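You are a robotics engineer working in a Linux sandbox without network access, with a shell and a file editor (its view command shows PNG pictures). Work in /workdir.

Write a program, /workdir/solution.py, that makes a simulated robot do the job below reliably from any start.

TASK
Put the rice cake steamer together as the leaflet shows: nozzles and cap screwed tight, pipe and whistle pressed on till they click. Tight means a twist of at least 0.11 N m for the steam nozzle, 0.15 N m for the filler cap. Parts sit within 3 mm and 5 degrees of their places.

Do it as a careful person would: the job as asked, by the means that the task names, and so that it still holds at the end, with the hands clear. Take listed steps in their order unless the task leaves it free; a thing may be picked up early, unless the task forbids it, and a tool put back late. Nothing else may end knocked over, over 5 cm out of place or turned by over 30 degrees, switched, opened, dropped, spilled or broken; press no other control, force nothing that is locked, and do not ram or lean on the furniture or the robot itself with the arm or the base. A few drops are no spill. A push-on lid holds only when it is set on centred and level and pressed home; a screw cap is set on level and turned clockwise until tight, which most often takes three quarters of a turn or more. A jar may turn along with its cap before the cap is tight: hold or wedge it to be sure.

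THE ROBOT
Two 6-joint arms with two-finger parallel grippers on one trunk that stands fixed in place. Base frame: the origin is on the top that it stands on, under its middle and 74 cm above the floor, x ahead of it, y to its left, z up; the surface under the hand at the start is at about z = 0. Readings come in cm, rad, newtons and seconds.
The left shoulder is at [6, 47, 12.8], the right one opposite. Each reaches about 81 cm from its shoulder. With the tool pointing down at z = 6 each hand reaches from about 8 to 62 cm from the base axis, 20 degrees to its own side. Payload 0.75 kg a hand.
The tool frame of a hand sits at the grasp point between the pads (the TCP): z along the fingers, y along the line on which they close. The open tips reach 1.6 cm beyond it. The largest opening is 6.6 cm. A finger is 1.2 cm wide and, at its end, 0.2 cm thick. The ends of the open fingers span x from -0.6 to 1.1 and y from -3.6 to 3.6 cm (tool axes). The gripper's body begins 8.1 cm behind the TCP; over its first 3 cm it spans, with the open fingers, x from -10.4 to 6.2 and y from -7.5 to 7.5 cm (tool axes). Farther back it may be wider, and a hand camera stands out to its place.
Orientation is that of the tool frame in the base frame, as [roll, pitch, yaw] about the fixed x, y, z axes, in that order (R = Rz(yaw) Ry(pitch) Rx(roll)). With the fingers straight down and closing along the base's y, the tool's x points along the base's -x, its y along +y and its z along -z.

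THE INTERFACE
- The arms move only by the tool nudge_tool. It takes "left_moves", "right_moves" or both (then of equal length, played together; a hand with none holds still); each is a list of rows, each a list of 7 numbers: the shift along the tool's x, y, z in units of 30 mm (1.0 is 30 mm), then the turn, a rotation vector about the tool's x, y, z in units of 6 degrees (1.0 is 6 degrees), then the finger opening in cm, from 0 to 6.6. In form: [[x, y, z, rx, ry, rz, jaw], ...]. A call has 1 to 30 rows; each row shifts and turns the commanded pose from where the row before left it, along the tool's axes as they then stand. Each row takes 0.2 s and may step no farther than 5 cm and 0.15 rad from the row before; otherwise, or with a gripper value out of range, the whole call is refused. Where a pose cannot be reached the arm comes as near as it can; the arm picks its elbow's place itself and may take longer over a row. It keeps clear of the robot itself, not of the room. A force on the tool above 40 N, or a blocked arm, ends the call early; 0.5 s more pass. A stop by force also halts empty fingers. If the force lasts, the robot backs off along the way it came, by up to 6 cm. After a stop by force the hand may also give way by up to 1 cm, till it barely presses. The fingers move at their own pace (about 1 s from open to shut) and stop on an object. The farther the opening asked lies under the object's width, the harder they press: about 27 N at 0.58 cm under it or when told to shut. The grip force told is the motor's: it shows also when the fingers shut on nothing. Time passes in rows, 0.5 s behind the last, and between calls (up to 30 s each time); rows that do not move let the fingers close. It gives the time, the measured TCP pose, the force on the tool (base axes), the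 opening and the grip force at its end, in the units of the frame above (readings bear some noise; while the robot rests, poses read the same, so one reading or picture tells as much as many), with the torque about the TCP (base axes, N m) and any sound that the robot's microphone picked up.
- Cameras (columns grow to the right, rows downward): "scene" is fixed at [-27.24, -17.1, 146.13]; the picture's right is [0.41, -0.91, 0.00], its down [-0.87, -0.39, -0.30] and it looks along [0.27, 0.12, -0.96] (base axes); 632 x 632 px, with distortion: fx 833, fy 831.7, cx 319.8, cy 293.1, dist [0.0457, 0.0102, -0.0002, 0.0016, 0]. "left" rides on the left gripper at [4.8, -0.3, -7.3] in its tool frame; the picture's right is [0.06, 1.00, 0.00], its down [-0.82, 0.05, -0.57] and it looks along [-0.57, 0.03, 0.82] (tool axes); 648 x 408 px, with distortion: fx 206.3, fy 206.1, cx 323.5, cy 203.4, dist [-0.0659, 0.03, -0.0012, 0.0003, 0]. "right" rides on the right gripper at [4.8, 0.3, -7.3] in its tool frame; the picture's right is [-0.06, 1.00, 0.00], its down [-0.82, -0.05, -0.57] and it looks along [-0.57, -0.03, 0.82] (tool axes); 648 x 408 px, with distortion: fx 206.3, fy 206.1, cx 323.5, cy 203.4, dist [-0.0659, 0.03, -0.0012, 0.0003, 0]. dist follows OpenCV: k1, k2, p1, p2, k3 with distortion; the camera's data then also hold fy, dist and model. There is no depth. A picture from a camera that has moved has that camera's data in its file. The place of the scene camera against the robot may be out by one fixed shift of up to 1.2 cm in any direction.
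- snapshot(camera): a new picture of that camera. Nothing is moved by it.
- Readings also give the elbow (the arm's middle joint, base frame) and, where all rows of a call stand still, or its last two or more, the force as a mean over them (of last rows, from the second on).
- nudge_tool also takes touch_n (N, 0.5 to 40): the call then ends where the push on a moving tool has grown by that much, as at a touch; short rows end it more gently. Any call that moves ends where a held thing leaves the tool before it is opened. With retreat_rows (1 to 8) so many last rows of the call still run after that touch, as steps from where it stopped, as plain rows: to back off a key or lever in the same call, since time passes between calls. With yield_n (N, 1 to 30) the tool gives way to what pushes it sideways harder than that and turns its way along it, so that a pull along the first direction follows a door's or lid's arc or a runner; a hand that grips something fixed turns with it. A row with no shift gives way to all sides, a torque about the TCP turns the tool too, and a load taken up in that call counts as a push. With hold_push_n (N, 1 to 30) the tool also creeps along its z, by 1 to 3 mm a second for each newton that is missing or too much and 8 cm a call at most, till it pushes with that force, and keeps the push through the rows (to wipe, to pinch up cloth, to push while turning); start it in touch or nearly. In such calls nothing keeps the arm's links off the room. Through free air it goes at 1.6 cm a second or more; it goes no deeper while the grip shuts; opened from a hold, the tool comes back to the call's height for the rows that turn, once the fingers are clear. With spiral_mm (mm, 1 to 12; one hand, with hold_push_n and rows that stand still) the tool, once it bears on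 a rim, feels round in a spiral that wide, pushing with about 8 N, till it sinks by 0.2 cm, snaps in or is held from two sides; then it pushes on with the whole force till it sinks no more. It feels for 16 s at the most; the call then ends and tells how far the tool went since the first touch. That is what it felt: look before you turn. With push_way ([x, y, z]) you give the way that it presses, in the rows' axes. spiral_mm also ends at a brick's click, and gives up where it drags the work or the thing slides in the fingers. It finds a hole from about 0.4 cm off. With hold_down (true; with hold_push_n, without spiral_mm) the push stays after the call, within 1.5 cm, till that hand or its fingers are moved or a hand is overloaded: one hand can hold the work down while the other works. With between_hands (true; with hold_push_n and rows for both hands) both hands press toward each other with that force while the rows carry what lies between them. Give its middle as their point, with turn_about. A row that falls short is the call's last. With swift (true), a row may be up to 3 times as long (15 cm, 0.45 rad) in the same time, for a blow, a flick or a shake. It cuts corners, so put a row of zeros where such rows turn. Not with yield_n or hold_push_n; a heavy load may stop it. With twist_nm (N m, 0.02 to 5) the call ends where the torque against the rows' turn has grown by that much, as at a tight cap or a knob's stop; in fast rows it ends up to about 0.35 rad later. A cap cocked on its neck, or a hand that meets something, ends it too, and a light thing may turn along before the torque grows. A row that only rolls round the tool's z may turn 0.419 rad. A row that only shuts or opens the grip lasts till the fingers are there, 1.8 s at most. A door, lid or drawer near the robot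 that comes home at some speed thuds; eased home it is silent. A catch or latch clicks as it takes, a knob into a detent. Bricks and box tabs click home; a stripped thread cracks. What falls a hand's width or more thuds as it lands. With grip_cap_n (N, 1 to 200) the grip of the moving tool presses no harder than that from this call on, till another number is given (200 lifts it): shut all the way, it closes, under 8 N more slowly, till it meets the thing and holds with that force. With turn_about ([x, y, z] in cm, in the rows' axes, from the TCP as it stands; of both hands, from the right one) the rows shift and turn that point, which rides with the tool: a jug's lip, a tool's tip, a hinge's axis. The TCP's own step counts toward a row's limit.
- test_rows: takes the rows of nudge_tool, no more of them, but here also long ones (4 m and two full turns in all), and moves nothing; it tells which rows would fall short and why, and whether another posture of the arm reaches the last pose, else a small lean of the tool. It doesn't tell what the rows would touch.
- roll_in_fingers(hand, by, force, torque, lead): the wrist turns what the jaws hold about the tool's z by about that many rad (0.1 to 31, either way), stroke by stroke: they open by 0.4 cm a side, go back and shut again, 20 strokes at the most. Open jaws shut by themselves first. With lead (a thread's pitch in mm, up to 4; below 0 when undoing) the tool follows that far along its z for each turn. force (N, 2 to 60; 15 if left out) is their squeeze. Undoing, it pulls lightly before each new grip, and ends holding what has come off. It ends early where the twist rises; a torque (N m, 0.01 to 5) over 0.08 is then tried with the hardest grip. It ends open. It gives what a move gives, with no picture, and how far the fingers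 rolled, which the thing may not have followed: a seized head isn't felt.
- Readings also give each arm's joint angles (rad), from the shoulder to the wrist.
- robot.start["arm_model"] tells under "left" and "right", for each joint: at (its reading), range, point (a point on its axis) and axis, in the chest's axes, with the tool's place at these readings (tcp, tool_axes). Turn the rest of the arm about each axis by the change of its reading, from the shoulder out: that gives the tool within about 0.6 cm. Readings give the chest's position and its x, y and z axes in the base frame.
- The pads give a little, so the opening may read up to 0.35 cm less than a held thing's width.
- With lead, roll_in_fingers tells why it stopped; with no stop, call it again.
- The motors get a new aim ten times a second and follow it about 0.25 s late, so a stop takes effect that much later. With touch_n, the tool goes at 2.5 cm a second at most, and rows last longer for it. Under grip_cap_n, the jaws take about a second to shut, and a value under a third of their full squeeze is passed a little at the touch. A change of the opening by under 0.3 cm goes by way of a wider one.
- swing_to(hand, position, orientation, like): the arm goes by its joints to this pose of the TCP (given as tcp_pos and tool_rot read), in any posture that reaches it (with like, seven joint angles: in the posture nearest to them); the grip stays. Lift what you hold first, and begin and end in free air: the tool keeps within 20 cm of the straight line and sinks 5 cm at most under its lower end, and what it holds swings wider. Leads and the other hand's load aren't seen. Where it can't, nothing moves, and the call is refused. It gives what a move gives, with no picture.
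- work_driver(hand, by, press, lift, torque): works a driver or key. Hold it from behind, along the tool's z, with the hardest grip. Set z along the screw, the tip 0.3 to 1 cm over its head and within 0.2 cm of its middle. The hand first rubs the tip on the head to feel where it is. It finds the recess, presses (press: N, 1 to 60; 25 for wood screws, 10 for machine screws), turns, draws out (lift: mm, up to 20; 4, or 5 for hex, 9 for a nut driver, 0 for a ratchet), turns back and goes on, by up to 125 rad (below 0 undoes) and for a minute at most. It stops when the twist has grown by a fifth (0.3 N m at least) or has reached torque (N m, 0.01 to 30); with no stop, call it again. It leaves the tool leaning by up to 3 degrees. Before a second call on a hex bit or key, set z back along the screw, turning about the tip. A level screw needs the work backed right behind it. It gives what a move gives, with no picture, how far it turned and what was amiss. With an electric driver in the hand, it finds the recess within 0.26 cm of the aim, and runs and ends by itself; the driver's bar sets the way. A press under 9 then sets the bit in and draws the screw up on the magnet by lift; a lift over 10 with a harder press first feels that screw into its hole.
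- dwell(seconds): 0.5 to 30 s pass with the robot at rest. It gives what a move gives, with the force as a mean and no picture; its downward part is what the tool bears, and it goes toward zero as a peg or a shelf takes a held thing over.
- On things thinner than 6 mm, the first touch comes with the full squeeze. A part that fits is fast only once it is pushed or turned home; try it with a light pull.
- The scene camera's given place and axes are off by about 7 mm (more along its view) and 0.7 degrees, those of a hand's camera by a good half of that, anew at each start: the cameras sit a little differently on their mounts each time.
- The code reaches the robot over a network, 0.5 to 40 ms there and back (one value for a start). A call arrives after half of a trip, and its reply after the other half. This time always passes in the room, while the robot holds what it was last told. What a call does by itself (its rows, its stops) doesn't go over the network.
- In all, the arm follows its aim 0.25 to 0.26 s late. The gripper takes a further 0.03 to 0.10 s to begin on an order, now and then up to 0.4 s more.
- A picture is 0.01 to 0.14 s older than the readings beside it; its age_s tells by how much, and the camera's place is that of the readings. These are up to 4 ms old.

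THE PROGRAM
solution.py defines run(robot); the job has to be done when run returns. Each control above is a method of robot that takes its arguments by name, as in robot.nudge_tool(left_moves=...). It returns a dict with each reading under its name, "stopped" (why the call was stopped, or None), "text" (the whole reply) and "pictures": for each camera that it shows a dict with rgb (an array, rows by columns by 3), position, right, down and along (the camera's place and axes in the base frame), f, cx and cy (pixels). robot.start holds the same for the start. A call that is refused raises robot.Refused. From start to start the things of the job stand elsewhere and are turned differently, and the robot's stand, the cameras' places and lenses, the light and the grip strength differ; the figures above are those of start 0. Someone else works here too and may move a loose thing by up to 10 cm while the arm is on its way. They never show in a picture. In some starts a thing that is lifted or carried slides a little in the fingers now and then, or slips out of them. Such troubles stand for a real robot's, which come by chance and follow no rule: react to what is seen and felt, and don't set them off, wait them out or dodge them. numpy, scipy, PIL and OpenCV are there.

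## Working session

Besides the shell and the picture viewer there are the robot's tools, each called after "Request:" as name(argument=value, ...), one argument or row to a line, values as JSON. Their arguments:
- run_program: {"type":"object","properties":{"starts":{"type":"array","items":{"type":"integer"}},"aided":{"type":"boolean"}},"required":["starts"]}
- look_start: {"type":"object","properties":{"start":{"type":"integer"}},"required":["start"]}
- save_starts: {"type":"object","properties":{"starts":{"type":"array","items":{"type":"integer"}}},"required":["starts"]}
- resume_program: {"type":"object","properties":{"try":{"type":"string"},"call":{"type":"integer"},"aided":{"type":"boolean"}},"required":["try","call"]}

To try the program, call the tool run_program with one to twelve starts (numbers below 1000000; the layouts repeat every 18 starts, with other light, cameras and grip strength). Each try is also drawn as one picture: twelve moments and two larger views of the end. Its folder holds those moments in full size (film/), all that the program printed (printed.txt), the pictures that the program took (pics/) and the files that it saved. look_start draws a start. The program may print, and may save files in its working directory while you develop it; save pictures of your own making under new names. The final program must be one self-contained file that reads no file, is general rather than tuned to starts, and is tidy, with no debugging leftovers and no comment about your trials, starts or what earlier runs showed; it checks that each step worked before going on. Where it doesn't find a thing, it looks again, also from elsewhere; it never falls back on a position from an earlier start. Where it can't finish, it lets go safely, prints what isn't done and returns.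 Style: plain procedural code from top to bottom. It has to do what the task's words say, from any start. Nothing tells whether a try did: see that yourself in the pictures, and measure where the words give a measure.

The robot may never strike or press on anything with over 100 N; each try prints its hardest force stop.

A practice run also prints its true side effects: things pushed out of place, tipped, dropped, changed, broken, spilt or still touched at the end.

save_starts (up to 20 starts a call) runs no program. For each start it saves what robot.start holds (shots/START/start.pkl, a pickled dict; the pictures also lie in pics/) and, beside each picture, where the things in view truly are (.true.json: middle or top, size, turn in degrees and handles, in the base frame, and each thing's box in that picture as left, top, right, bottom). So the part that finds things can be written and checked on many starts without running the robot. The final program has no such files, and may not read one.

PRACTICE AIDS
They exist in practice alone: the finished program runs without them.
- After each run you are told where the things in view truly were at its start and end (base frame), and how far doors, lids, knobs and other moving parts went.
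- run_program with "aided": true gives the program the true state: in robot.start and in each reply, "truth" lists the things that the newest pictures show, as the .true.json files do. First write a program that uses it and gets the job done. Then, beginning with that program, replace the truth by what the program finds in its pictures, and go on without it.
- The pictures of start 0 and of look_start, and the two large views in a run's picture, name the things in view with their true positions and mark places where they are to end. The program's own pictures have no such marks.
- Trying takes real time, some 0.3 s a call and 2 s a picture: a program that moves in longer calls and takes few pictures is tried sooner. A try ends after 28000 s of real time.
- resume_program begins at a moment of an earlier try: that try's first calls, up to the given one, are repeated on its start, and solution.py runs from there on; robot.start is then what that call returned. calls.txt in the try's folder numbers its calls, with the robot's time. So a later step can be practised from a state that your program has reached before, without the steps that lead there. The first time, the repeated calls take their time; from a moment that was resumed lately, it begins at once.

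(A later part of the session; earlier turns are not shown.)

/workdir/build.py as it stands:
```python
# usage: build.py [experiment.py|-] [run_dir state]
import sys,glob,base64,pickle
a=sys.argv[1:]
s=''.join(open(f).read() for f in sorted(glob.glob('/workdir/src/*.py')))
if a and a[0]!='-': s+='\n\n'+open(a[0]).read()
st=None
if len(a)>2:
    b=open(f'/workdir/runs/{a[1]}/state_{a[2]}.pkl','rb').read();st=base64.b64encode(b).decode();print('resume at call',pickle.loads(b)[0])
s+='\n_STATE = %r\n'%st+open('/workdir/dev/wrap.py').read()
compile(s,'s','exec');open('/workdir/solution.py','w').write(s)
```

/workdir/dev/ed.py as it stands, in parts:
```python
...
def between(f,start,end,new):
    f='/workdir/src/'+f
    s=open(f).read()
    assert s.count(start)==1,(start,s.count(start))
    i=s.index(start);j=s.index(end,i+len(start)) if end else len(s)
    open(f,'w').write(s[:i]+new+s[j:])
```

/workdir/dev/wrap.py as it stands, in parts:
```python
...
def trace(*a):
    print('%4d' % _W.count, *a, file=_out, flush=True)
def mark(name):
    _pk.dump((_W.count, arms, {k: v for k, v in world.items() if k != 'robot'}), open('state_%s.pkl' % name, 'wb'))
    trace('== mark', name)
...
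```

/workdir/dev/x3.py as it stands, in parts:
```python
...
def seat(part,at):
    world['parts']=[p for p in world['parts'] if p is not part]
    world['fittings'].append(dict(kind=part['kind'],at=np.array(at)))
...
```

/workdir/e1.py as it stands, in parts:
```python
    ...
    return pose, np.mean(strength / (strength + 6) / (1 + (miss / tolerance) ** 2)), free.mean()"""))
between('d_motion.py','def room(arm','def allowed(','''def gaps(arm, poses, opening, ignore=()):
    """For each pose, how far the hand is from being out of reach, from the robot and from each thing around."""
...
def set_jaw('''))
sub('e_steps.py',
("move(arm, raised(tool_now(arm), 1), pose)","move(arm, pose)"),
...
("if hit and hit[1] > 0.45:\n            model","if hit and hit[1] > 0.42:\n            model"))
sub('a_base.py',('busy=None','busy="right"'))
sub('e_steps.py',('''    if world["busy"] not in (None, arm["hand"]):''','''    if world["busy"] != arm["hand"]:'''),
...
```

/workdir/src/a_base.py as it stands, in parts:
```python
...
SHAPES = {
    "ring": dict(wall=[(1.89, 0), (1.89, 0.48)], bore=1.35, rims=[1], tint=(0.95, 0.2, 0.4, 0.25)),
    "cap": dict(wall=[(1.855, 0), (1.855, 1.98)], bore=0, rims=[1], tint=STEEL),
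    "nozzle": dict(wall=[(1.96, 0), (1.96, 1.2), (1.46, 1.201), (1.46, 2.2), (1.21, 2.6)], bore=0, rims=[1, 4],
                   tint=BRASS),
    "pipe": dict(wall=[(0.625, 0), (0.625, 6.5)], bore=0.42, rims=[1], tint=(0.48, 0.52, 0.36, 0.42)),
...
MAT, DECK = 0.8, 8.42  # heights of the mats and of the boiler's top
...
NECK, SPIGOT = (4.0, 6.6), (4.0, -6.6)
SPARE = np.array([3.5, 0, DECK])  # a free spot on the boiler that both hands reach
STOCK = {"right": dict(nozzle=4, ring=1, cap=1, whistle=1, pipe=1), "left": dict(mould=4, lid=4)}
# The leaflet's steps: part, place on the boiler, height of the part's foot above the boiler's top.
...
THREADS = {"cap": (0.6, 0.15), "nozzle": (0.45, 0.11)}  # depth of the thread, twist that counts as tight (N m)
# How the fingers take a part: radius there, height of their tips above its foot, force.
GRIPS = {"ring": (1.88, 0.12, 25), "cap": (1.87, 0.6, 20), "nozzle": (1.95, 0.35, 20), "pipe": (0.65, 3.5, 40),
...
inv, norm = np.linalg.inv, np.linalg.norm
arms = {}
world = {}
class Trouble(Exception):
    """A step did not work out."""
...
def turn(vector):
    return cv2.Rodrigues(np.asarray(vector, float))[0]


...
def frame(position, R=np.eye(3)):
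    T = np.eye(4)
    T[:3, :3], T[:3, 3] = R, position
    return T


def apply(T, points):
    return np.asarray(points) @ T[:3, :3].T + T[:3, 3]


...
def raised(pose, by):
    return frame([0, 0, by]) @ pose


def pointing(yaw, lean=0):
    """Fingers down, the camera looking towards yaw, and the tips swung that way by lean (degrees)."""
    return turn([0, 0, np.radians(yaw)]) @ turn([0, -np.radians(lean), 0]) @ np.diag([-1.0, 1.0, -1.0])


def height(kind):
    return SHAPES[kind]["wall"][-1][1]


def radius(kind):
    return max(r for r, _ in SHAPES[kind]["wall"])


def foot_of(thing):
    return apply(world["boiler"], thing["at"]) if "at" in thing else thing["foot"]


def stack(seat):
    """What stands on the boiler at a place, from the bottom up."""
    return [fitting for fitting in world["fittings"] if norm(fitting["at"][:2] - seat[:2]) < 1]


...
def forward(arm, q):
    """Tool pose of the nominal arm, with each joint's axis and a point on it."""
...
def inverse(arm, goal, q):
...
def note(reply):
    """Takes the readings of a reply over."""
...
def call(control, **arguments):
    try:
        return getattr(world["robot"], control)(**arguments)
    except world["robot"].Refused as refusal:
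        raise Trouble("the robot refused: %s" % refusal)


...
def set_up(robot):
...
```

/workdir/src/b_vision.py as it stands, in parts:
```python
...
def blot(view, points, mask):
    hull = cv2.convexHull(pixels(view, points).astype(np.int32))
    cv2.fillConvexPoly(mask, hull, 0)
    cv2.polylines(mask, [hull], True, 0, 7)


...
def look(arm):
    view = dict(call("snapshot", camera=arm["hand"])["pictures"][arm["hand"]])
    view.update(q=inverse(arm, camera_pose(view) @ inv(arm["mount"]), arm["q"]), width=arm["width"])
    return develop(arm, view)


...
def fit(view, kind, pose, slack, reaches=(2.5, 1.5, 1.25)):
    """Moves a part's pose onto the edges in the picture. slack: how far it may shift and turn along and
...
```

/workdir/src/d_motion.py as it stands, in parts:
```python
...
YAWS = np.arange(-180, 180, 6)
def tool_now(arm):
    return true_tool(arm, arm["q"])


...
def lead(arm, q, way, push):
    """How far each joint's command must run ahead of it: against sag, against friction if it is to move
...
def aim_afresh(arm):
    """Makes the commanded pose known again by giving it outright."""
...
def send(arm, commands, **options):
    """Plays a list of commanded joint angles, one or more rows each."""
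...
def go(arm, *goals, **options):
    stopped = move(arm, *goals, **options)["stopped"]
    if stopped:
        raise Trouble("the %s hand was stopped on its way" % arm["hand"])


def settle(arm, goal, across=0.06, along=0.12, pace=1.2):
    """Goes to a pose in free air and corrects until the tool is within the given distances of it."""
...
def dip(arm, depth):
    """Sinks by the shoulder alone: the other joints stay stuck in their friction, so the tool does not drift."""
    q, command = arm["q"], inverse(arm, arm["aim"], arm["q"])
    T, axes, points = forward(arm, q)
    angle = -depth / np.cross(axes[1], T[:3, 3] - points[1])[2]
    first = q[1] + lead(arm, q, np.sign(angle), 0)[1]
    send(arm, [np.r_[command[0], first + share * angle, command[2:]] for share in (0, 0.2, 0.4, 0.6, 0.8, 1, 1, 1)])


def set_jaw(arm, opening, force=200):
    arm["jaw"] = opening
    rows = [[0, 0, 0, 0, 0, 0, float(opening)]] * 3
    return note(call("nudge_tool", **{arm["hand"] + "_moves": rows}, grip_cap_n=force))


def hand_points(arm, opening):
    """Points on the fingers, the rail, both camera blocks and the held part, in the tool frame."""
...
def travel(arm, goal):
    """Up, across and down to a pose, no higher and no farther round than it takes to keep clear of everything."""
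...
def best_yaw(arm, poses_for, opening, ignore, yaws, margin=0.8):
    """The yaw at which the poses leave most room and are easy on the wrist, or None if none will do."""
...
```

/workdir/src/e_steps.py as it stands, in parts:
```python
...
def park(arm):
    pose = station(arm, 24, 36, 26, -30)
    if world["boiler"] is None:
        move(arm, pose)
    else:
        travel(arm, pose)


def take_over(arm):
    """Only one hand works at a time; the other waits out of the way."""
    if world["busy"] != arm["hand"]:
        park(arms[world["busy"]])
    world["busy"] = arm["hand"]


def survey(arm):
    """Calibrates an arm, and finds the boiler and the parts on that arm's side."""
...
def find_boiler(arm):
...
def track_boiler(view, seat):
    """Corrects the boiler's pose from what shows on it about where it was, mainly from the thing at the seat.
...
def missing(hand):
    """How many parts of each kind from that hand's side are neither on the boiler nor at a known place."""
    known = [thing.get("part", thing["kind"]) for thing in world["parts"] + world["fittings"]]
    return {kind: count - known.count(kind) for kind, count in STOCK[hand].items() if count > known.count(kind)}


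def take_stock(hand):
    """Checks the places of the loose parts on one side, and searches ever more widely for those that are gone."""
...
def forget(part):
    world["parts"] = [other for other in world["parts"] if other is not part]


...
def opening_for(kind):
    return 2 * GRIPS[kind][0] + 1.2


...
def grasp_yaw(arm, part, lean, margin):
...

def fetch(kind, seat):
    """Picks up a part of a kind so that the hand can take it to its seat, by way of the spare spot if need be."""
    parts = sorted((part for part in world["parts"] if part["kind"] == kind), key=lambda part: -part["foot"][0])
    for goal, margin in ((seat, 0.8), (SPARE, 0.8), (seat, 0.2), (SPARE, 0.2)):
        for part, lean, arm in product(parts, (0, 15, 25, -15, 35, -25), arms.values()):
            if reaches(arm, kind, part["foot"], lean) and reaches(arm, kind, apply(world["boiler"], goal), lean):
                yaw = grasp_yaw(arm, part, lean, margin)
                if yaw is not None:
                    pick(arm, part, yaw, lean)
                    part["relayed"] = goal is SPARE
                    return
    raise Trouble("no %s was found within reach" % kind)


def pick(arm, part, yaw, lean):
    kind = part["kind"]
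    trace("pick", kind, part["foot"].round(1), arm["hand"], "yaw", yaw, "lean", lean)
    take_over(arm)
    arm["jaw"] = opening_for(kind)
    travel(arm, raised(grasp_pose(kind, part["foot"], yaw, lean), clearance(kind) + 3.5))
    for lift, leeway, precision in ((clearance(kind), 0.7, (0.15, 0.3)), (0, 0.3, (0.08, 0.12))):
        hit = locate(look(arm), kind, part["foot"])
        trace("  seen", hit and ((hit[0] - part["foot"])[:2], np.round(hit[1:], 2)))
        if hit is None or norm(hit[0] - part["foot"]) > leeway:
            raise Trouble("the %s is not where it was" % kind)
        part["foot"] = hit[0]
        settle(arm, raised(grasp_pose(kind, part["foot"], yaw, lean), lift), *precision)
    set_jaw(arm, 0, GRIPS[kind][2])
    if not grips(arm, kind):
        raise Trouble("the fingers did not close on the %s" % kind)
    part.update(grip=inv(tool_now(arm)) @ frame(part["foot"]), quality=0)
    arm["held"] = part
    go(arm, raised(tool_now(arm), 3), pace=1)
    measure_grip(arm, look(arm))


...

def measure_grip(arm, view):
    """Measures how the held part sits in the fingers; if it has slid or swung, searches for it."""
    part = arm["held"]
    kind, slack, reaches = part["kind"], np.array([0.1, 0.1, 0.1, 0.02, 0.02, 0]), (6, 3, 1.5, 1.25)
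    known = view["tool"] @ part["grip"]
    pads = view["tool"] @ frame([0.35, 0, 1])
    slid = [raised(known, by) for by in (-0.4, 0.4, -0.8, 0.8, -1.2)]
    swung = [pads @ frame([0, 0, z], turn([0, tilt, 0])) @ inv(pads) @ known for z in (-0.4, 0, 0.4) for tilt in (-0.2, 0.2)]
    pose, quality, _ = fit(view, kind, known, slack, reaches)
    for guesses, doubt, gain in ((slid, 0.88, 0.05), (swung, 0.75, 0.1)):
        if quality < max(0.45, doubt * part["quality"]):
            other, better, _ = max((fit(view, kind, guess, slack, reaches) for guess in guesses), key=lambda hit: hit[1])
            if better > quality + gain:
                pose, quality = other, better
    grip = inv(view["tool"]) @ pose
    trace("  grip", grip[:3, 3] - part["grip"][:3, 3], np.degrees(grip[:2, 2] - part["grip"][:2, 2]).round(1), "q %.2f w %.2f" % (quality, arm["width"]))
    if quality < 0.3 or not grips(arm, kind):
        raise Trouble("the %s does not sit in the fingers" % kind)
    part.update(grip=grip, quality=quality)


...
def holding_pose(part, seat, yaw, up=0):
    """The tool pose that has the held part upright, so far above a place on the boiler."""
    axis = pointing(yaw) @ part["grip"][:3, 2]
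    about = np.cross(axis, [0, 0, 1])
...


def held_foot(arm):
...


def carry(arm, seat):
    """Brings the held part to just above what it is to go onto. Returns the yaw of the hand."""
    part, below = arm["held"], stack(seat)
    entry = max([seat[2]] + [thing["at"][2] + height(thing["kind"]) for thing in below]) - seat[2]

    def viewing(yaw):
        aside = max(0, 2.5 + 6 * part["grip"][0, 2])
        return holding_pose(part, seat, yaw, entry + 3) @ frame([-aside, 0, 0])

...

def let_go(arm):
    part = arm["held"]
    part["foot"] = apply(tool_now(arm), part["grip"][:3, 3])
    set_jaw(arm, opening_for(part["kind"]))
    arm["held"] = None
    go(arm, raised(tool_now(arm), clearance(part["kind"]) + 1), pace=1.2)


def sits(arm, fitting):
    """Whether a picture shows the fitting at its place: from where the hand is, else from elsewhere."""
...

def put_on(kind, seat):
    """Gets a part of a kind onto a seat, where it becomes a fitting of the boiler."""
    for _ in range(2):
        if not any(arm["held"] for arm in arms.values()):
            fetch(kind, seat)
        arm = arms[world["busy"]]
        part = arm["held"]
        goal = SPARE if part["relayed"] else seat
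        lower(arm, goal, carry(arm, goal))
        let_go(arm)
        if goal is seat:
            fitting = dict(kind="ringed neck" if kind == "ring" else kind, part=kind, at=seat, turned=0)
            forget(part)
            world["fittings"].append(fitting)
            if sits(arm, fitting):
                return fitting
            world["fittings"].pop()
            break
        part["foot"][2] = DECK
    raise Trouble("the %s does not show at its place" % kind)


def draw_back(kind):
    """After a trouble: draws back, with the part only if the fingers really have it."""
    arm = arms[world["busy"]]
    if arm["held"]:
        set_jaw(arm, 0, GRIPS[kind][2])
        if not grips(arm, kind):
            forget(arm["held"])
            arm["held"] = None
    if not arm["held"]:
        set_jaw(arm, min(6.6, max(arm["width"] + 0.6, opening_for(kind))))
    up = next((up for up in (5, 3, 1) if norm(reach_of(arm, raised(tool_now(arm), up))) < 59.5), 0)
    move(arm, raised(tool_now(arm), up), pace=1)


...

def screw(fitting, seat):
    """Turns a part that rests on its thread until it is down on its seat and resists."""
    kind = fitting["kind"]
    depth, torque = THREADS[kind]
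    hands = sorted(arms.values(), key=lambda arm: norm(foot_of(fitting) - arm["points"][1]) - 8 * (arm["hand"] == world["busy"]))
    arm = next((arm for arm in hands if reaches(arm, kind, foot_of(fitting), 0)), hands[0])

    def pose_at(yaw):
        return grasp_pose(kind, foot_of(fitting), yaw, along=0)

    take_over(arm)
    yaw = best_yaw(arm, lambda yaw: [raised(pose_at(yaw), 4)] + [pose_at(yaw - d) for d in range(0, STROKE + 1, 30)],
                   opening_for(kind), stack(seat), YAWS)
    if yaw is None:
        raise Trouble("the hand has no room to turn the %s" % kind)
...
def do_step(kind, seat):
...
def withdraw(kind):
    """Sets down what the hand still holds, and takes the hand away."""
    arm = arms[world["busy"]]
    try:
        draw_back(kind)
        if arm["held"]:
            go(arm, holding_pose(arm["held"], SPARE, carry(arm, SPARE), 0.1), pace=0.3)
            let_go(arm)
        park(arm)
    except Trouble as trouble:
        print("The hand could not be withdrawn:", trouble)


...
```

View /workdir/v/a.png

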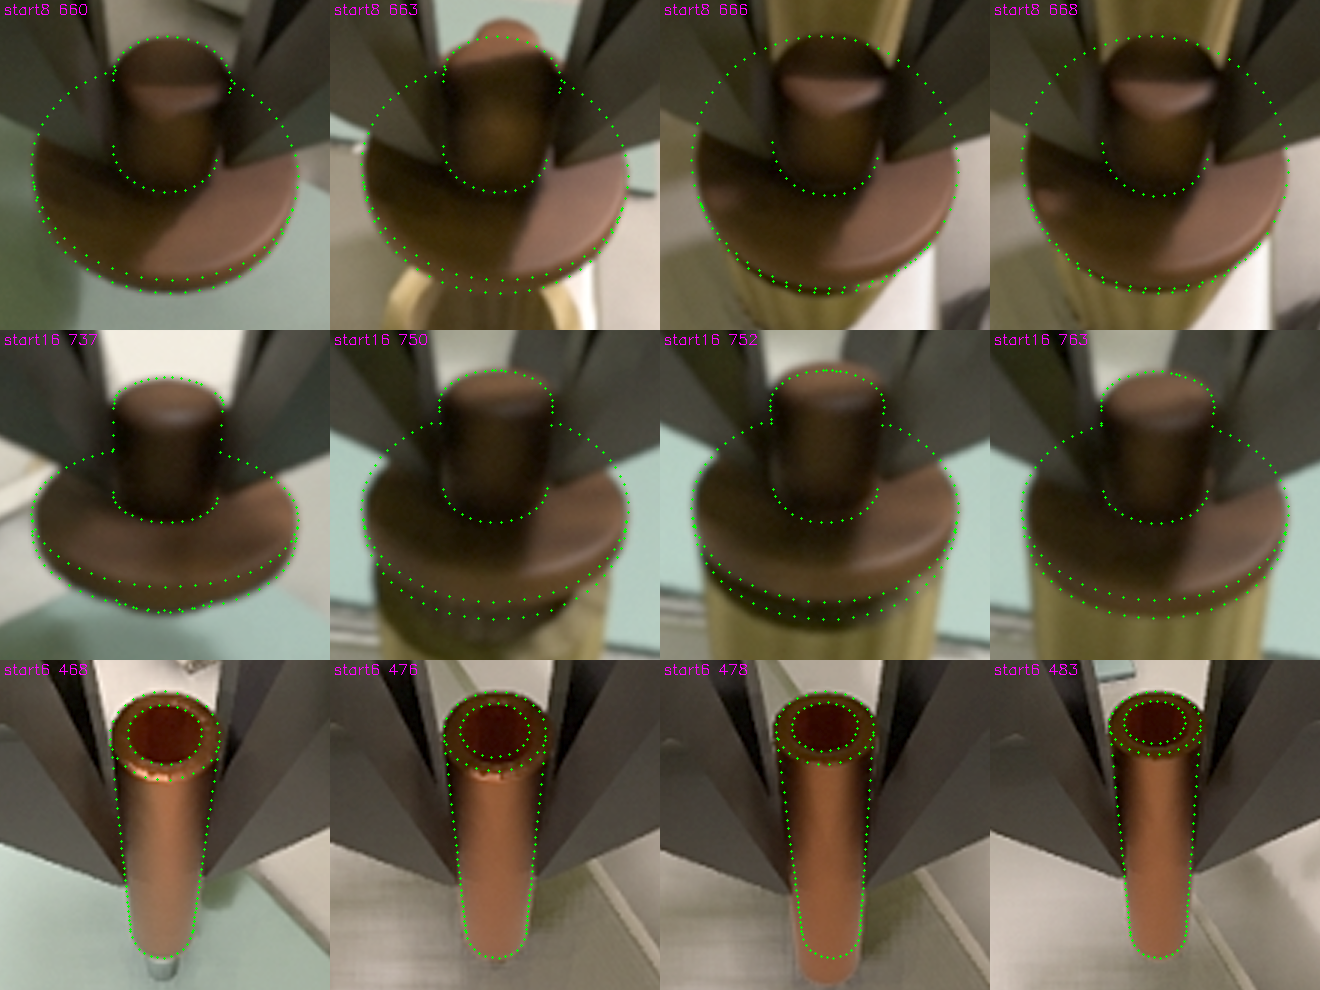

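```bash
cd /workdir; cat > e2.py <<'E'
from dev.ed import *
between('e_steps.py','def measure_grip(','    grip = inv(view["tool"]) @ pose','''def measure_grip(arm, view, pushed=False):
    """Measures how the held part sits in the fingers. It may have slid down, or been pushed up and swung."""
    part = arm["held"]
    kind, slack, reaches = part["kind"], np.array([0.1, 0.1, 0.1, 0.025, 0.02, 0]), (6, 3, 1.5, 1.25)
    known, pads = view["tool"] @ part["grip"], view["tool"] @ frame([0.35, 0, 1])
    pose, quality, _ = fit(view, kind, known, slack, reaches)
    if quality < max(0.42, 0.88 * part["quality"]):
        changes = product((-0.4, 0, 0.4, 0.8), (-0.2, -0.1, 0, 0.1, 0.2)) if pushed else product((-0.4, -0.8, -1.2), [0])
        for rise, swing in changes:
            guess = raised(pads @ frame([0, 0, 0], turn([0, swing, 0])) @ inv(pads) @ known, rise)
            other, merit, _ = fit(view, kind, guess, slack, reaches)
            merit -= 0.03 + 0.05 * abs(rise) + 0.3 * abs(swing)
            if merit > quality:
                pose, quality = other, merit
''')
between('e_steps.py','def carry(','def let_go(','''def entry_height(seat):
    """How far above its seat a part meets the end of what it goes onto."""
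    return max([seat[2]] + [thing["at"][2] + height(thing["kind"]) for thing in stack(seat)]) - seat[2]


def carry(arm, seat):
    """Brings the held part to above a place on the boiler. Returns the hand's yaw, or None if it has no room there."""
    part, below, entry = arm["held"], stack(seat), entry_height(seat)

    def viewing(yaw):
        aside = max(0, 2.5 + 6 * part["grip"][0, 2])
        return holding_pose(part, seat, yaw, entry + 3) @ frame([-aside, 0, 0])

    yaws = YAWS
    for _ in range(5):
        yaw = best_yaw(arm, lambda yaw: [holding_pose(part, seat, yaw, entry + 2), viewing(yaw),
                                         holding_pose(part, seat, yaw)], arm["width"] + 1, below, yaws)
        if yaw is None:
            return None
        travel(arm, viewing(yaw))
        view = look(arm)
        measure_grip(arm, view)
        blot(view, apply(view["tool"], hand_points(arm, 0)[-16:]), view["free"])
        count, seen, shift = track_boiler(view, seat)
        if count == 0:
            find_boiler(arm)
        elif shift < 0.5 and (seen or count > 2 or not below):
            go(arm, holding_pose(part, seat, yaw, entry + 2), pace=1.5)
            return yaw
        elif shift < 0.5:
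            yaws = yaws[abs(yaws - yaw) > 20]
    raise Trouble("the place of the %s is not in sight" % part["kind"])


def engage(arm, seat, yaw):
    """Gets the held part over the end of what it goes onto, trying a little to the side where it is blocked."""
    part, entry = arm["held"], entry_height(seat)
    for tried, aside in enumerate(((0, 0), (0, 0), (0.12, 0), (-0.12, 0), (0, 0.12), (0, -0.12))):
        for _ in range(3):
            pose = holding_pose(part, seat, yaw, entry + 0.5)
            settle(arm, pose @ frame([*aside, 0]), 0.05, 0.15)
            measure_grip(arm, look(arm), pushed=tried > 0)
            if norm((holding_pose(part, seat, yaw, entry + 0.5) - pose)[:3, 3]) < 0.07:
                break
        before = held_foot(arm) - seat
        dip(arm, before[2] - max(entry - 0.7, -0.15))
        trace("  dip", before, held_foot(arm) - seat, "entry %.2f" % entry, world["heard"])
        if held_foot(arm)[2] < seat[2] + max(entry - 0.36, 0.25):
            return
        go(arm, holding_pose(part, seat, yaw, entry + 1), pace=0.6)
    raise Trouble("the %s does not go on" % part["kind"])


def lower(arm, seat, yaw):
    """Lowers the held part onto a seat; one that clicks is pressed as hard as the grip allows."""
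    part = arm["held"]
    kind = part["kind"]
    clicks = kind in CLICKING and bool(stack(seat))
    world["heard"] = ""
    engage(arm, seat, yaw)
    tips = apply(holding_pose(part, seat, yaw), hand_points(arm, arm["width"])[:24])[:, 2].min()
    up = max(-0.15, DECK + 0.15 - tips)
    for push in (1, 4, 8) if clicks else (1,):
        if not clicked():
            go(arm, holding_pose(part, seat, yaw, up), pace=0.3, push=push)
            trace("  push", push, held_foot(arm) - seat, world["heard"])
    if clicks and clicked():
        return
    measure_grip(arm, look(arm), pushed=True)
    tilt = norm((tool_now(arm) @ part["grip"])[:2, 2])
    trace("  lowered", held_foot(arm) - seat, "to %.2f tilt %.2f" % (up, tilt), world["heard"])
    if held_foot(arm)[2] > seat[2] + max(up, 0) + (0.7 if clicks else 0.35) or tilt > 0.12:
        raise Trouble("the %s did not go home" % kind)


def clicked():
    return "snap" in world["heard"] or "click" in world["heard"]


def press(fitting, seat):
    """Presses on the top of a part with the fingertips, ever harder until it clicks."""
    kind = fitting["kind"]
    arm = nearest_arm(fitting)

    def pose_at(yaw, up):
        return frame(foot_of(fitting) + [0, 0, height(kind) + up], pointing(yaw)) @ frame([-0.35, 0, -1.55])

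    take_over(arm)
    yaw = best_yaw(arm, lambda yaw: [pose_at(yaw, 3), pose_at(yaw, 0)], 1, stack(seat), YAWS)
    if yaw is None:
        raise Trouble("the hand has no room to press the %s" % kind)
    arm["jaw"] = 3
    travel(arm, pose_at(yaw, 3))
    track_boiler(look(arm), seat)
    set_jaw(arm, 2 * SHAPES[kind]["bore"])
    settle(arm, pose_at(yaw, 1.1), 0.05, 0.15)
    world["heard"] = ""
    for depth in (1.5, 0.5, 0.5, 0.4, 0.4):
        reply = dip(arm, depth)
        trace("  press", (tool_now(arm) - pose_at(yaw, 0))[:3, 3], reply[arm["hand"] + "_contact_force"], world["heard"])
        if clicked():
            break
    go(arm, pose_at(yaw, 3), pace=0.8)
    if not clicked():
        raise Trouble("the %s did not click" % kind)


''')
sub('d_motion.py',('''    q, command = arm["q"], inverse(arm, arm["aim"], arm["q"])
    T, axes, points = forward(arm, q)
    angle = -depth / np.cross(axes[1], T[:3, 3] - points[1])[2]
    first = q[1] + lead(arm, q, np.sign(angle), 0)[1]
    send(arm,''','''    q, command = arm["q"], inverse(arm, arm["aim"], arm["q"])
    T, axes, points = forward(arm, q)
    angle = -depth / np.cross(axes[1], T[:3, 3] - points[1])[2]
    first = max(command[1], q[1] + lead(arm, q, np.sign(angle), 0)[1], key=lambda start: start * angle)
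    return send(arm,'''))
sub('a_base.py',('''SPARE = np.array([3.5, 0, DECK])  # a free spot on the boiler that both hands reach
''',''),('''# How the fingers take''','''CLICKING = ("pipe", "whistle")
# How the fingers take'''))
between('e_steps.py','def fetch(','def pick(','''def spare_spots(kind):
    """Free spots on the boiler to set a part down on, those that lie best for both hands first."""
    spots = [np.array([x, y, DECK]) for x in (3.5, 0.5) for y in np.arange(-10.5, 11, 1.5)]
    spots = [spot for spot in spots
             if all(norm((apply(world["boiler"], spot) - foot_of(thing))[:2]) > radius(kind) + radius(thing["kind"]) + 1.5
                    for thing in world["fittings"] + world["parts"])]
    return sorted(spots, key=lambda spot: abs(apply(world["boiler"], spot)[1]))


def fetch(kind, seat):
    """Picks up a part of a kind so that the hand can take it to its seat, by way of a spare spot if need be."""
    parts = sorted((part for part in world["parts"] if part["kind"] == kind), key=lambda part: -part["foot"][0])
    for margin, goal in product((0.8, 0.2), [seat] + spare_spots(kind)[:1]):
        for part, lean, arm in product(parts, (0, 15, 25, -15, 35, -25), arms.values()):
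            if reaches(arm, kind, part["foot"], lean) and reaches(arm, kind, apply(world["boiler"], goal), lean):
                yaw = grasp_yaw(arm, part, lean, margin)
                if yaw is not None:
                    return pick(arm, part, yaw, lean)
    raise Trouble("no %s was found within reach" % kind)


''')
between('e_steps.py','def put_on(','def draw_back(','''def put_on(kind, seat):
    """Gets a part of a kind onto a seat, where it becomes a fitting of the boiler."""
    for _ in range(2):
        if not arms[world["busy"]]["held"]:
            fetch(kind, seat)
        arm = arms[world["busy"]]
        part = arm["held"]
        for goal in [seat] + spare_spots(kind)[:4]:
            yaw = carry(arm, goal)
            if yaw is not None:
                break
        else:
            raise Trouble("the hand has no room at the place of the %s" % kind)
        lower(arm, goal, yaw)
        let_go(arm)
        if goal is seat:
            fitting = dict(kind="ringed neck" if kind == "ring" else kind, part=kind, at=seat, turned=0,
                           fast=kind in CLICKING and clicked())
            forget(part)
            world["fittings"].append(fitting)
            if fitting["fast"] or sits(arm, fitting):
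                return fitting
            world["fittings"].pop()
            break
        part["foot"][2] = DECK
    raise Trouble("the %s does not show at its place" % kind)


''')
sub('e_steps.py',('''    hands = sorted(arms.values(), key=lambda arm: norm(foot_of(fitting) - arm["points"][1]) - 8 * (arm["hand"] == world["busy"]))
    arm = next((arm for arm in hands if reaches(arm, kind, foot_of(fitting), 0)), hands[0])
''','''    arm = nearest_arm(fitting)
'''),('''def press(fitting''','''def nearest_arm(fitting):
    """The arm that gets straight down onto a fitting best; the one at work keeps it if there is little in it."""
    return min(arms.values(), key=lambda arm: (not reaches(arm, fitting["kind"], foot_of(fitting), 0),
               norm(foot_of(fitting) - arm["points"][1]) - 8 * (arm["hand"] == world["busy"])))


def press(fitting'''),('''                screw(fitting, seat)
''','''                screw(fitting, seat)
            elif kind in CLICKING and not fitting["fast"]:
                press(fitting, seat)
'''),('''            go(arm, holding_pose(arm["held"], SPARE, carry(arm, SPARE), 0.1), pace=0.3)
''','''            spot = spare_spots(kind)[0]
            lower(arm, spot, carry(arm, spot))
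'''))
E
python3 e2.py
cat > dev/x20.py <<'E'
def nip(arm, torque):
    kind = "cap" if torque > 0.12 else "nozzle"
    def yaw():
        r = call("snapshot", camera=arm["hand"]); t = r["truth"]; t = t["things"] if isinstance(t, dict) else t
        c = tool_now(arm)[:3, 3]
        p = min((x for x in t if kind in x["name"]), key=lambda x: norm(x["centre"] - c))
        b = [x["yaw"] for x in t if x["name"] == "boiler"]
        return "%.0f" % (p["yaw"] - (b[0] if b else 0))
    set_jaw(arm, opening_for(kind)); set_jaw(arm, 0, 24)
    base = inverse(arm, arm["aim"], arm["q"]); sense = arm["axes"][5] @ arm["tool"][:3, 2]; q0 = arm["q"][5]; p0 = tool_now(arm)[:3, 3]
    a = 0
    def step(d):
        r = send(arm, [np.r_[base[:5], q0 + sense * np.radians(a + d)]] * 2)
        return r[arm["hand"] + "_ft_torque"][2]
    for d, limit, n in ((2, 0.36, 25), (-2, 0.36, 6), (2, 0.36, 12)):
        row = []
        for _ in range(n):
            tz = step(d); a += d
            row.append("%.1f:%.2f/%s" % (np.degrees(arm["q"][5] - q0) * sense, tz, yaw()))
            if tz * np.sign(d) > limit: break
        trace("  nipx", kind, " ".join(row), tool_now(arm)[:3, 3] - p0)
    return True
JOB = [JOB[k] for k in (6, 7, 0, 1, 3)]
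E
python3 build.py dev/x20.py
```

```text
(no output)
```

Request:
run_program(
  starts=[0,6,7,9,11,12],
  aided=true,
)

```text
start 0: the simulator could not run this start; take another

start 6: the simulator could not run this start; take another

start 7: the simulator could not run this start; take another

start 9: the simulator could not run this start; take another

start 11: the simulator could not run this start; take another

start 12: the simulator could not run this start; take another
```

```bash
cd /workdir; ls runs | tail -8; python3 -c "
import ast;ast.parse(open('solution.py').read());print('parses')"; wc solution.py; free -m; df -h /tmp | tail -1; ls -la /tmp/*.pkl
```

```text
028_start12
028_start16
028_start2
028_start4
028_start6
028_start7
028_start8
028_start9
parses
 1318  8071 61540 solution.py
               total        used        free      shared  buff/cache   available
Mem:            3984         349        2958          13         908        3635
Swap:              0           0           0
/dev/vda        252G  3.0G   79G   4% /
-rw-r--r-- 1 agent agent 543311743 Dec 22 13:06 /tmp/held.pkl
-rw-r--r-- 1 agent agent 338474898 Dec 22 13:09 /tmp/stand.pkl
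```

Request:
run_program(
  starts=[0],
  aided=true,
)

```text
start 0: the program ran to its end; ended at 582 s after 408 calls; force stops 0; side effects: none; picture: runs/030_start0/film.png
truly, at the start (base frame, cm): boiler middle [18.2, -1.2, 5.1], turned -88.0 degrees; bamboo mould middle [25.2, 30.8, 4.3], turned 83.0 degrees; mould lid middle [24.2, 22.9, 2.4], turned 83.0 degrees; bamboo mould middle [17.9, 31.7, 4.3], turned 83.0 degrees; mould lid middle [16.9, 23.8, 2.4], turned 83.0 degrees; bamboo mould middle [10.5, 32.6, 4.3], turned 83.0 degrees; mould lid middle [9.5, 24.7, 2.4], turned 83.0 degrees; bamboo mould middle [3.2, 33.5, 4.3], turned 83.0 degrees; mould lid middle [2.2, 25.6, 2.4], turned 83.0 degrees; sealing ring middle [4.8, -33.0, 1.9], turned 86.0 degrees; steam nozzle middle [27.5, -26.6, 2.1], turned 86.0 degrees; steam nozzle middle [20.2, -26.1, 2.1], turned 86.0 degrees; steam nozzle middle [12.8, -25.6, 2.1], turned 86.0 degrees; steam nozzle middle [5.4, -25.0, 2.1], turned 86.0 degrees; filler cap middle [12.2, -33.5, 1.8], turned 86.0 degrees; whistle pipe middle [27.0, -34.6, 4.1], turned 86.0 degrees
truly, at the end (base frame, cm): boiler middle [18.0, -1.0, 5.1], turned -87.0 degrees; bamboo mould middle [25.2, 30.8, 4.3], turned 83.0 degrees; mould lid middle [24.2, 22.9, 2.4], turned 83.0 degrees; bamboo mould middle [17.9, 31.7, 4.3], turned 83.0 degrees; mould lid middle [16.9, 23.8, 2.4], turned 83.0 degrees; bamboo mould middle [10.5, 32.6, 4.3], turned 83.0 degrees; mould lid middle [9.5, 24.7, 2.4], turned 83.0 degrees; bamboo mould middle [3.2, 33.5, 4.3], turned 83.0 degrees; mould lid middle [2.2, 25.6, 2.4], turned 83.0 degrees; sealing ring middle [21.6, 5.8, 8.6], turned -78.0 degrees; steam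 nozzle middle [14.4, 2.1, 9.7], turned 5.0 degrees; steam nozzle middle [20.1, -26.1, 2.1], turned 86.0 degrees; steam nozzle middle [12.8, -25.6, 2.1], turned 86.0 degrees; steam nozzle middle [5.4, -25.0, 2.1], turned 86.0 degrees; filler cap middle [21.6, 5.8, 9.9], turned -148.0 degrees; whistle pipe middle [22.3, -7.4, 11.7], turned 178.0 degrees
Trouble: the whistle does not go on
```

```bash
cd /workdir; rm /tmp/stand.pkl; cut -c1-420 runs/030_start0/trace.txt | grep -v "seen\|stroke\|pick"
```

```text
  27 calibrated [0.21 0.37] 61 [ 0.    0.09  0.26 -4.32  2.25 -0.37]
  27 survey [('mould', [17.2, 32.5]), ('mould', [24.6, 31.7]), ('lid', [16.4, 24.5]), ('mould', [9.9, 33.2]), ('mould', [2.6, 34.0]), ('lid', [23.8, 23.8]), ('lid', [1.7, 26.0]), ('lid', [9.1, 25.3])]
  50 calibrated [0.17 0.37] 67 [-0.   -0.13  0.03  0.3   1.79  0.31]
  50 survey [('nozzle', [20.8, -25.2]), ('nozzle', [13.4, -24.9]), ('ring', [5.6, -32.5]), ('pipe', [27.7, -33.6]), ('nozzle', [6.0, -24.5]), ('nozzle', [28.2, -25.6]), ('whistle', [20.4, -33.2]), ('cap', [13.0, -32.8])]
  50 == mark s0
  62   grip [-0.05 -0.   -0.02] [ 0.3 -0. ] q 0.75 w 1.16
  65   grip [-0.01 -0.    0.01] [0.  0.1] q 0.70 w 1.16
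  65   boiler ['-0.03+0.01j', '-0.03+0.02j', '-0.03+0.03j', '*-0.03+0.02j']
  70   grip [ 0.04 -0.02 -0.  ] [-0.4  0.1] q 0.69 w 1.15
  71   dip [-0.04 -0.01  1.85] [-0.03 -0.01  0.71] entry 1.30 
  72   push 1 [0.   0.06 0.1 ] 
  73   push 4 [-0.05 -0.03 -0.01] snap
  75 == mark s1
  86   grip [0.01 0.09 0.05] [-0.4 -0. ] q 0.59 w 2.11
  89   grip [0.01 0.01 0.01] [-0.3  0.1] q 0.57 w 2.11
  89   boiler ['0.05-0.04j', '0.04-0.02j', '0.04-0.00j', '*0.01+0.02j']
  94   grip [ 0.   -0.    0.01] [-0.2  0.1] q 0.64 w 2.11
  95   dip [ 0.05 -0.04  1.46] [0.06 0.01 0.96] entry 1.10 
 101   grip [-0.  0.  0.] [-0.1 -0. ] q 0.64 w 2.11
 102   dip [ 0.02 -0.01  1.7 ] [-0.03  0.06  0.95] entry 1.10 
 107   grip [ 0.02 -0.   -0.03] [-0.6 -0. ] q 0.65 w 2.11
 108   dip [-0.02 -0.15  1.71] [ 0.02 -0.1   0.99] entry 1.10 
 112   grip [ 0. -0.  0.] [-0.2 -0.1] q 0.64 w 2.11
 113   dip [0.07 0.05 1.57] [0.09 0.16 0.97] entry 1.10 
 118   grip [ 0. -0.  0.] [-0.3  0.1] q 0.65 w 2.11
 119   dip [-0.16 -0.    1.49] [-0.15  0.08  0.98] entry 1.10 
 122   grip [-0.    0.    0.01] [-0.2 -0. ] q 0.63 w 2.11
 123   dip [ 0.12 -0.01  1.63] [0.18 0.05 0.97] entry 1.10 
 124 TROUBLE the whistle does not go on
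 129   grip [-0.  0.  0.] [-0.3 -0.3] q 0.59 w 2.11
 129   boiler ['0.00-0.02j', '0.02-0.01j', '0.01+0.01j', '*-0.02+0.02j']
 134   grip [0.   0.   0.01] [-0.2  0. ] q 0.65 w 2.11
 135   dip [-0.07  0.02  1.56] [-0.08  0.    0.69] entry 1.10 
 136   push 1 [-0.02  0.03  0.08] 
 137   push 4 [-0.02 -0.03 -0.01] snap
 139 == mark s2
 151   grip [-0.09  0.14 -0.01] [-0.2 -1.6] q 0.82 w 3.72
 154   grip [ 0.03  0.01 -0.  ] [-0.2 -0.4] q 0.71 w 3.72
 154   boiler ['0.01-0.03j', '*-0.00-0.05j']
 157   grip [ 0.01  0.   -0.02] [-0.2 -0.1] q 0.76 w 3.72
 158   dip [ 0.04 -0.01  2.22] [-0.14 -0.06  0.82] entry 1.74 
 159   push 1 [-0.02  0.02  0.37] 
 160   grip [ 0.01 -0.01 -0.01] [0.1 0.2] q 0.54 w 3.72
 160   lowered [-0.02  0.01  0.38] to 0.49 tilt 0.00 
 163   sits (array([0.03, 0.02]), array([0.59, 1.  , 0.63]))
 163 == mark s3
 182   grip [-0.03  0.06 -0.04] [0.1 0.1] q 0.58 w 3.62
 185   grip [0.03 0.01 0.  ] [-0.1  0. ] q 0.63 w 3.62
 185   boiler ['-0.01-0.01j', '*-0.01+0.00j']
 189   grip [ 0. -0.  0.] [-0.1  0. ] q 0.61 w 3.62
 190   dip [-0.03  0.    1.18] [-0.06 -0.03 -0.03] entry 0.64 
 191   push 1 [-0.05 -0.01 -0.02] 
 192   grip [ 0.02 -0.02 -0.01] [-0.2  0.2] q 0.62 w 3.62
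 192   lowered [-0.04 -0.04 -0.01] to -0.15 tilt 0.01 
 195   sits (array([0.01, 0.03]), array([0.62, 1.  , 1.  ]))
 202   boiler ['0.03+0.04j', '0.03+0.02j', '*0.01+0.09j']
 243   STOPPED stopped in row 5 (left hand): the torque grew by the amount asked; the commanded pose is n
 269   nipx cap 1.3:0.12/-52 3.1:0.18/-54 5.1:0.19/-56 6.9:0.21/-57 9.0:0.21/-57 10.9:0.29/-58 12.6:0.25/-59 15.0:0.30/-59 16.7:0.30/-59 18.9:0.31/-59 20.6:0.37/-60 [0.1  0.09 0.01]
 281   nipx cap 20.5:-0.12/-60 19.1:-0.22/-59 17.4:-0.19/-57 14.9:-0.16/-55 12.9:-0.10/-53 10.5:-0.09/-50 [0.04 0.09 0.01]
 299   nipx cap 11.3:0.12/-51 13.2:0.12/-53 14.9:0.17/-55 17.0:0.26/-57 18.7:0.31/-58 20.6:0.35/-60 22.4:0.33/-60 24.5:0.36/-61 26.5:0.37/-62 [ 0.14  0.14 -0.  ]
 301 == mark s4
 311   grip [ 0.03  0.1  -0.03] [-0.2  0. ] q 0.67 w 3.94
 314   grip [-0.01  0.03  0.03] [-0.  -0.4] q 0.66 w 3.94
 314   boiler ['*0.16-0.03j']
 319   grip [0. 0. 0.] [-0.  -0.2] q 0.67 w 3.94
 320   dip [-0.04  0.03  0.98] [-0.08 -0.02 -0.02] entry 0.50 
 321   push 1 [-0.07  0.   -0.02] 
 322   grip [ 0.03 -0.02  0.02] [-0.4  0.1] q 0.68 w 3.94
 322   lowered [-0.06 -0.03 -0.04] to -0.15 tilt 0.00 
 325   sits (array([-0.01,  0.  ]), array([0.68, 1.  , 0.95]))
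 330   boiler ['0.01+0.00j', '-0.02+0.01j', '*-0.02-0.01j']
 375   STOPPED stopped in row 3 (right hand): the torque grew by the amount asked; the commanded pose is 
 381   nipx nozzle 0.1:0.49/92 [0.01 0.01 0.  ]
 393   nipx nozzle 0.1:0.09/92 -0.8:-0.20/92 -2.9:-0.25/94 -4.8:-0.22/96 -7.0:-0.21/98 -9.1:-0.21/100 [-0.02  0.04  0.01]
 405   nipx nozzle -9.0:0.22/100 -7.0:0.21/98 -4.9:0.20/96 -2.8:0.22/94 -1.2:0.24/92 -0.5:0.63/92 [0.01 0.04 0.01]
 408 END real 1020 cpu 33
```

```bash
cd /workdir
cat > dev/x21.py <<'E'
def experiment(robot):
    set_up(robot)
    for arm in arms.values():
        aim_afresh(arm); park(arm)
    survey(arms["right"])
    if missing("right"): take_stock("right")
    do_step("pipe", np.r_[SPIGOT, DECK])
    seat = np.r_[SPIGOT, DECK + 5.4]
    fetch("whistle", seat); arm = arms[world["busy"]]; part = arm["held"]
    yaw = carry(arm, seat); entry = 1.1
    mark("w")
    def off():
        T = tool_now(arm); d = apply(T, part["grip"][:3, 3]) - apply(world["boiler"], seat)
        return np.r_[(T[:3, :3].T @ (d * [1, 1, 0]))[:2], d[2]]
    def hover(aside, see=False):
        settle(arm, holding_pose(part, seat, yaw, entry + 0.4) @ frame([*aside, 0]), 0.07, 0.2)
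        if see: measure_grip(arm, look(arm), True)
    hover((0, 0), True)
    for aside in [(0, 0), (.1, 0), (-.1, 0), (0, .1), (0, -.1), (.07, .07), (-.07, .07), (.07, -.07), (-.07, -.07), (.18, 0), (-.18, 0), (0, 0)]:
        hover(aside); a = off(); dip(arm, a[2] - 0.45); b = off()
        trace("map", a, b, "IN" if b[2] < 0.8 else "--", world["heard"])
        go(arm, holding_pose(part, seat, yaw, entry + 0.8), pace=0.6)
    for aside in [(.2, 0), (0, .2), (-.15, -.15), (.15, -.25)]:
        hover(aside, True); a = off(); dip(arm, a[2] - 0.7); b = off()
        r = note(call("nudge_tool", **{arm["hand"] + "_moves": [[0, 0, 0, 0, 0, 0, 0]] * 3}, hold_push_n=3, spiral_mm=4))
        trace("spiral", a, b, off(), r["clock"], r["text"].split("\n")[-1][:200], world["heard"])
        aim_afresh(arm)
        go(arm, holding_pose(part, seat, yaw, entry + 0.8), pace=0.6)
    hover((0, 0), True)
E
python3 build.py dev/x21.py
```

```text
(no output)
```

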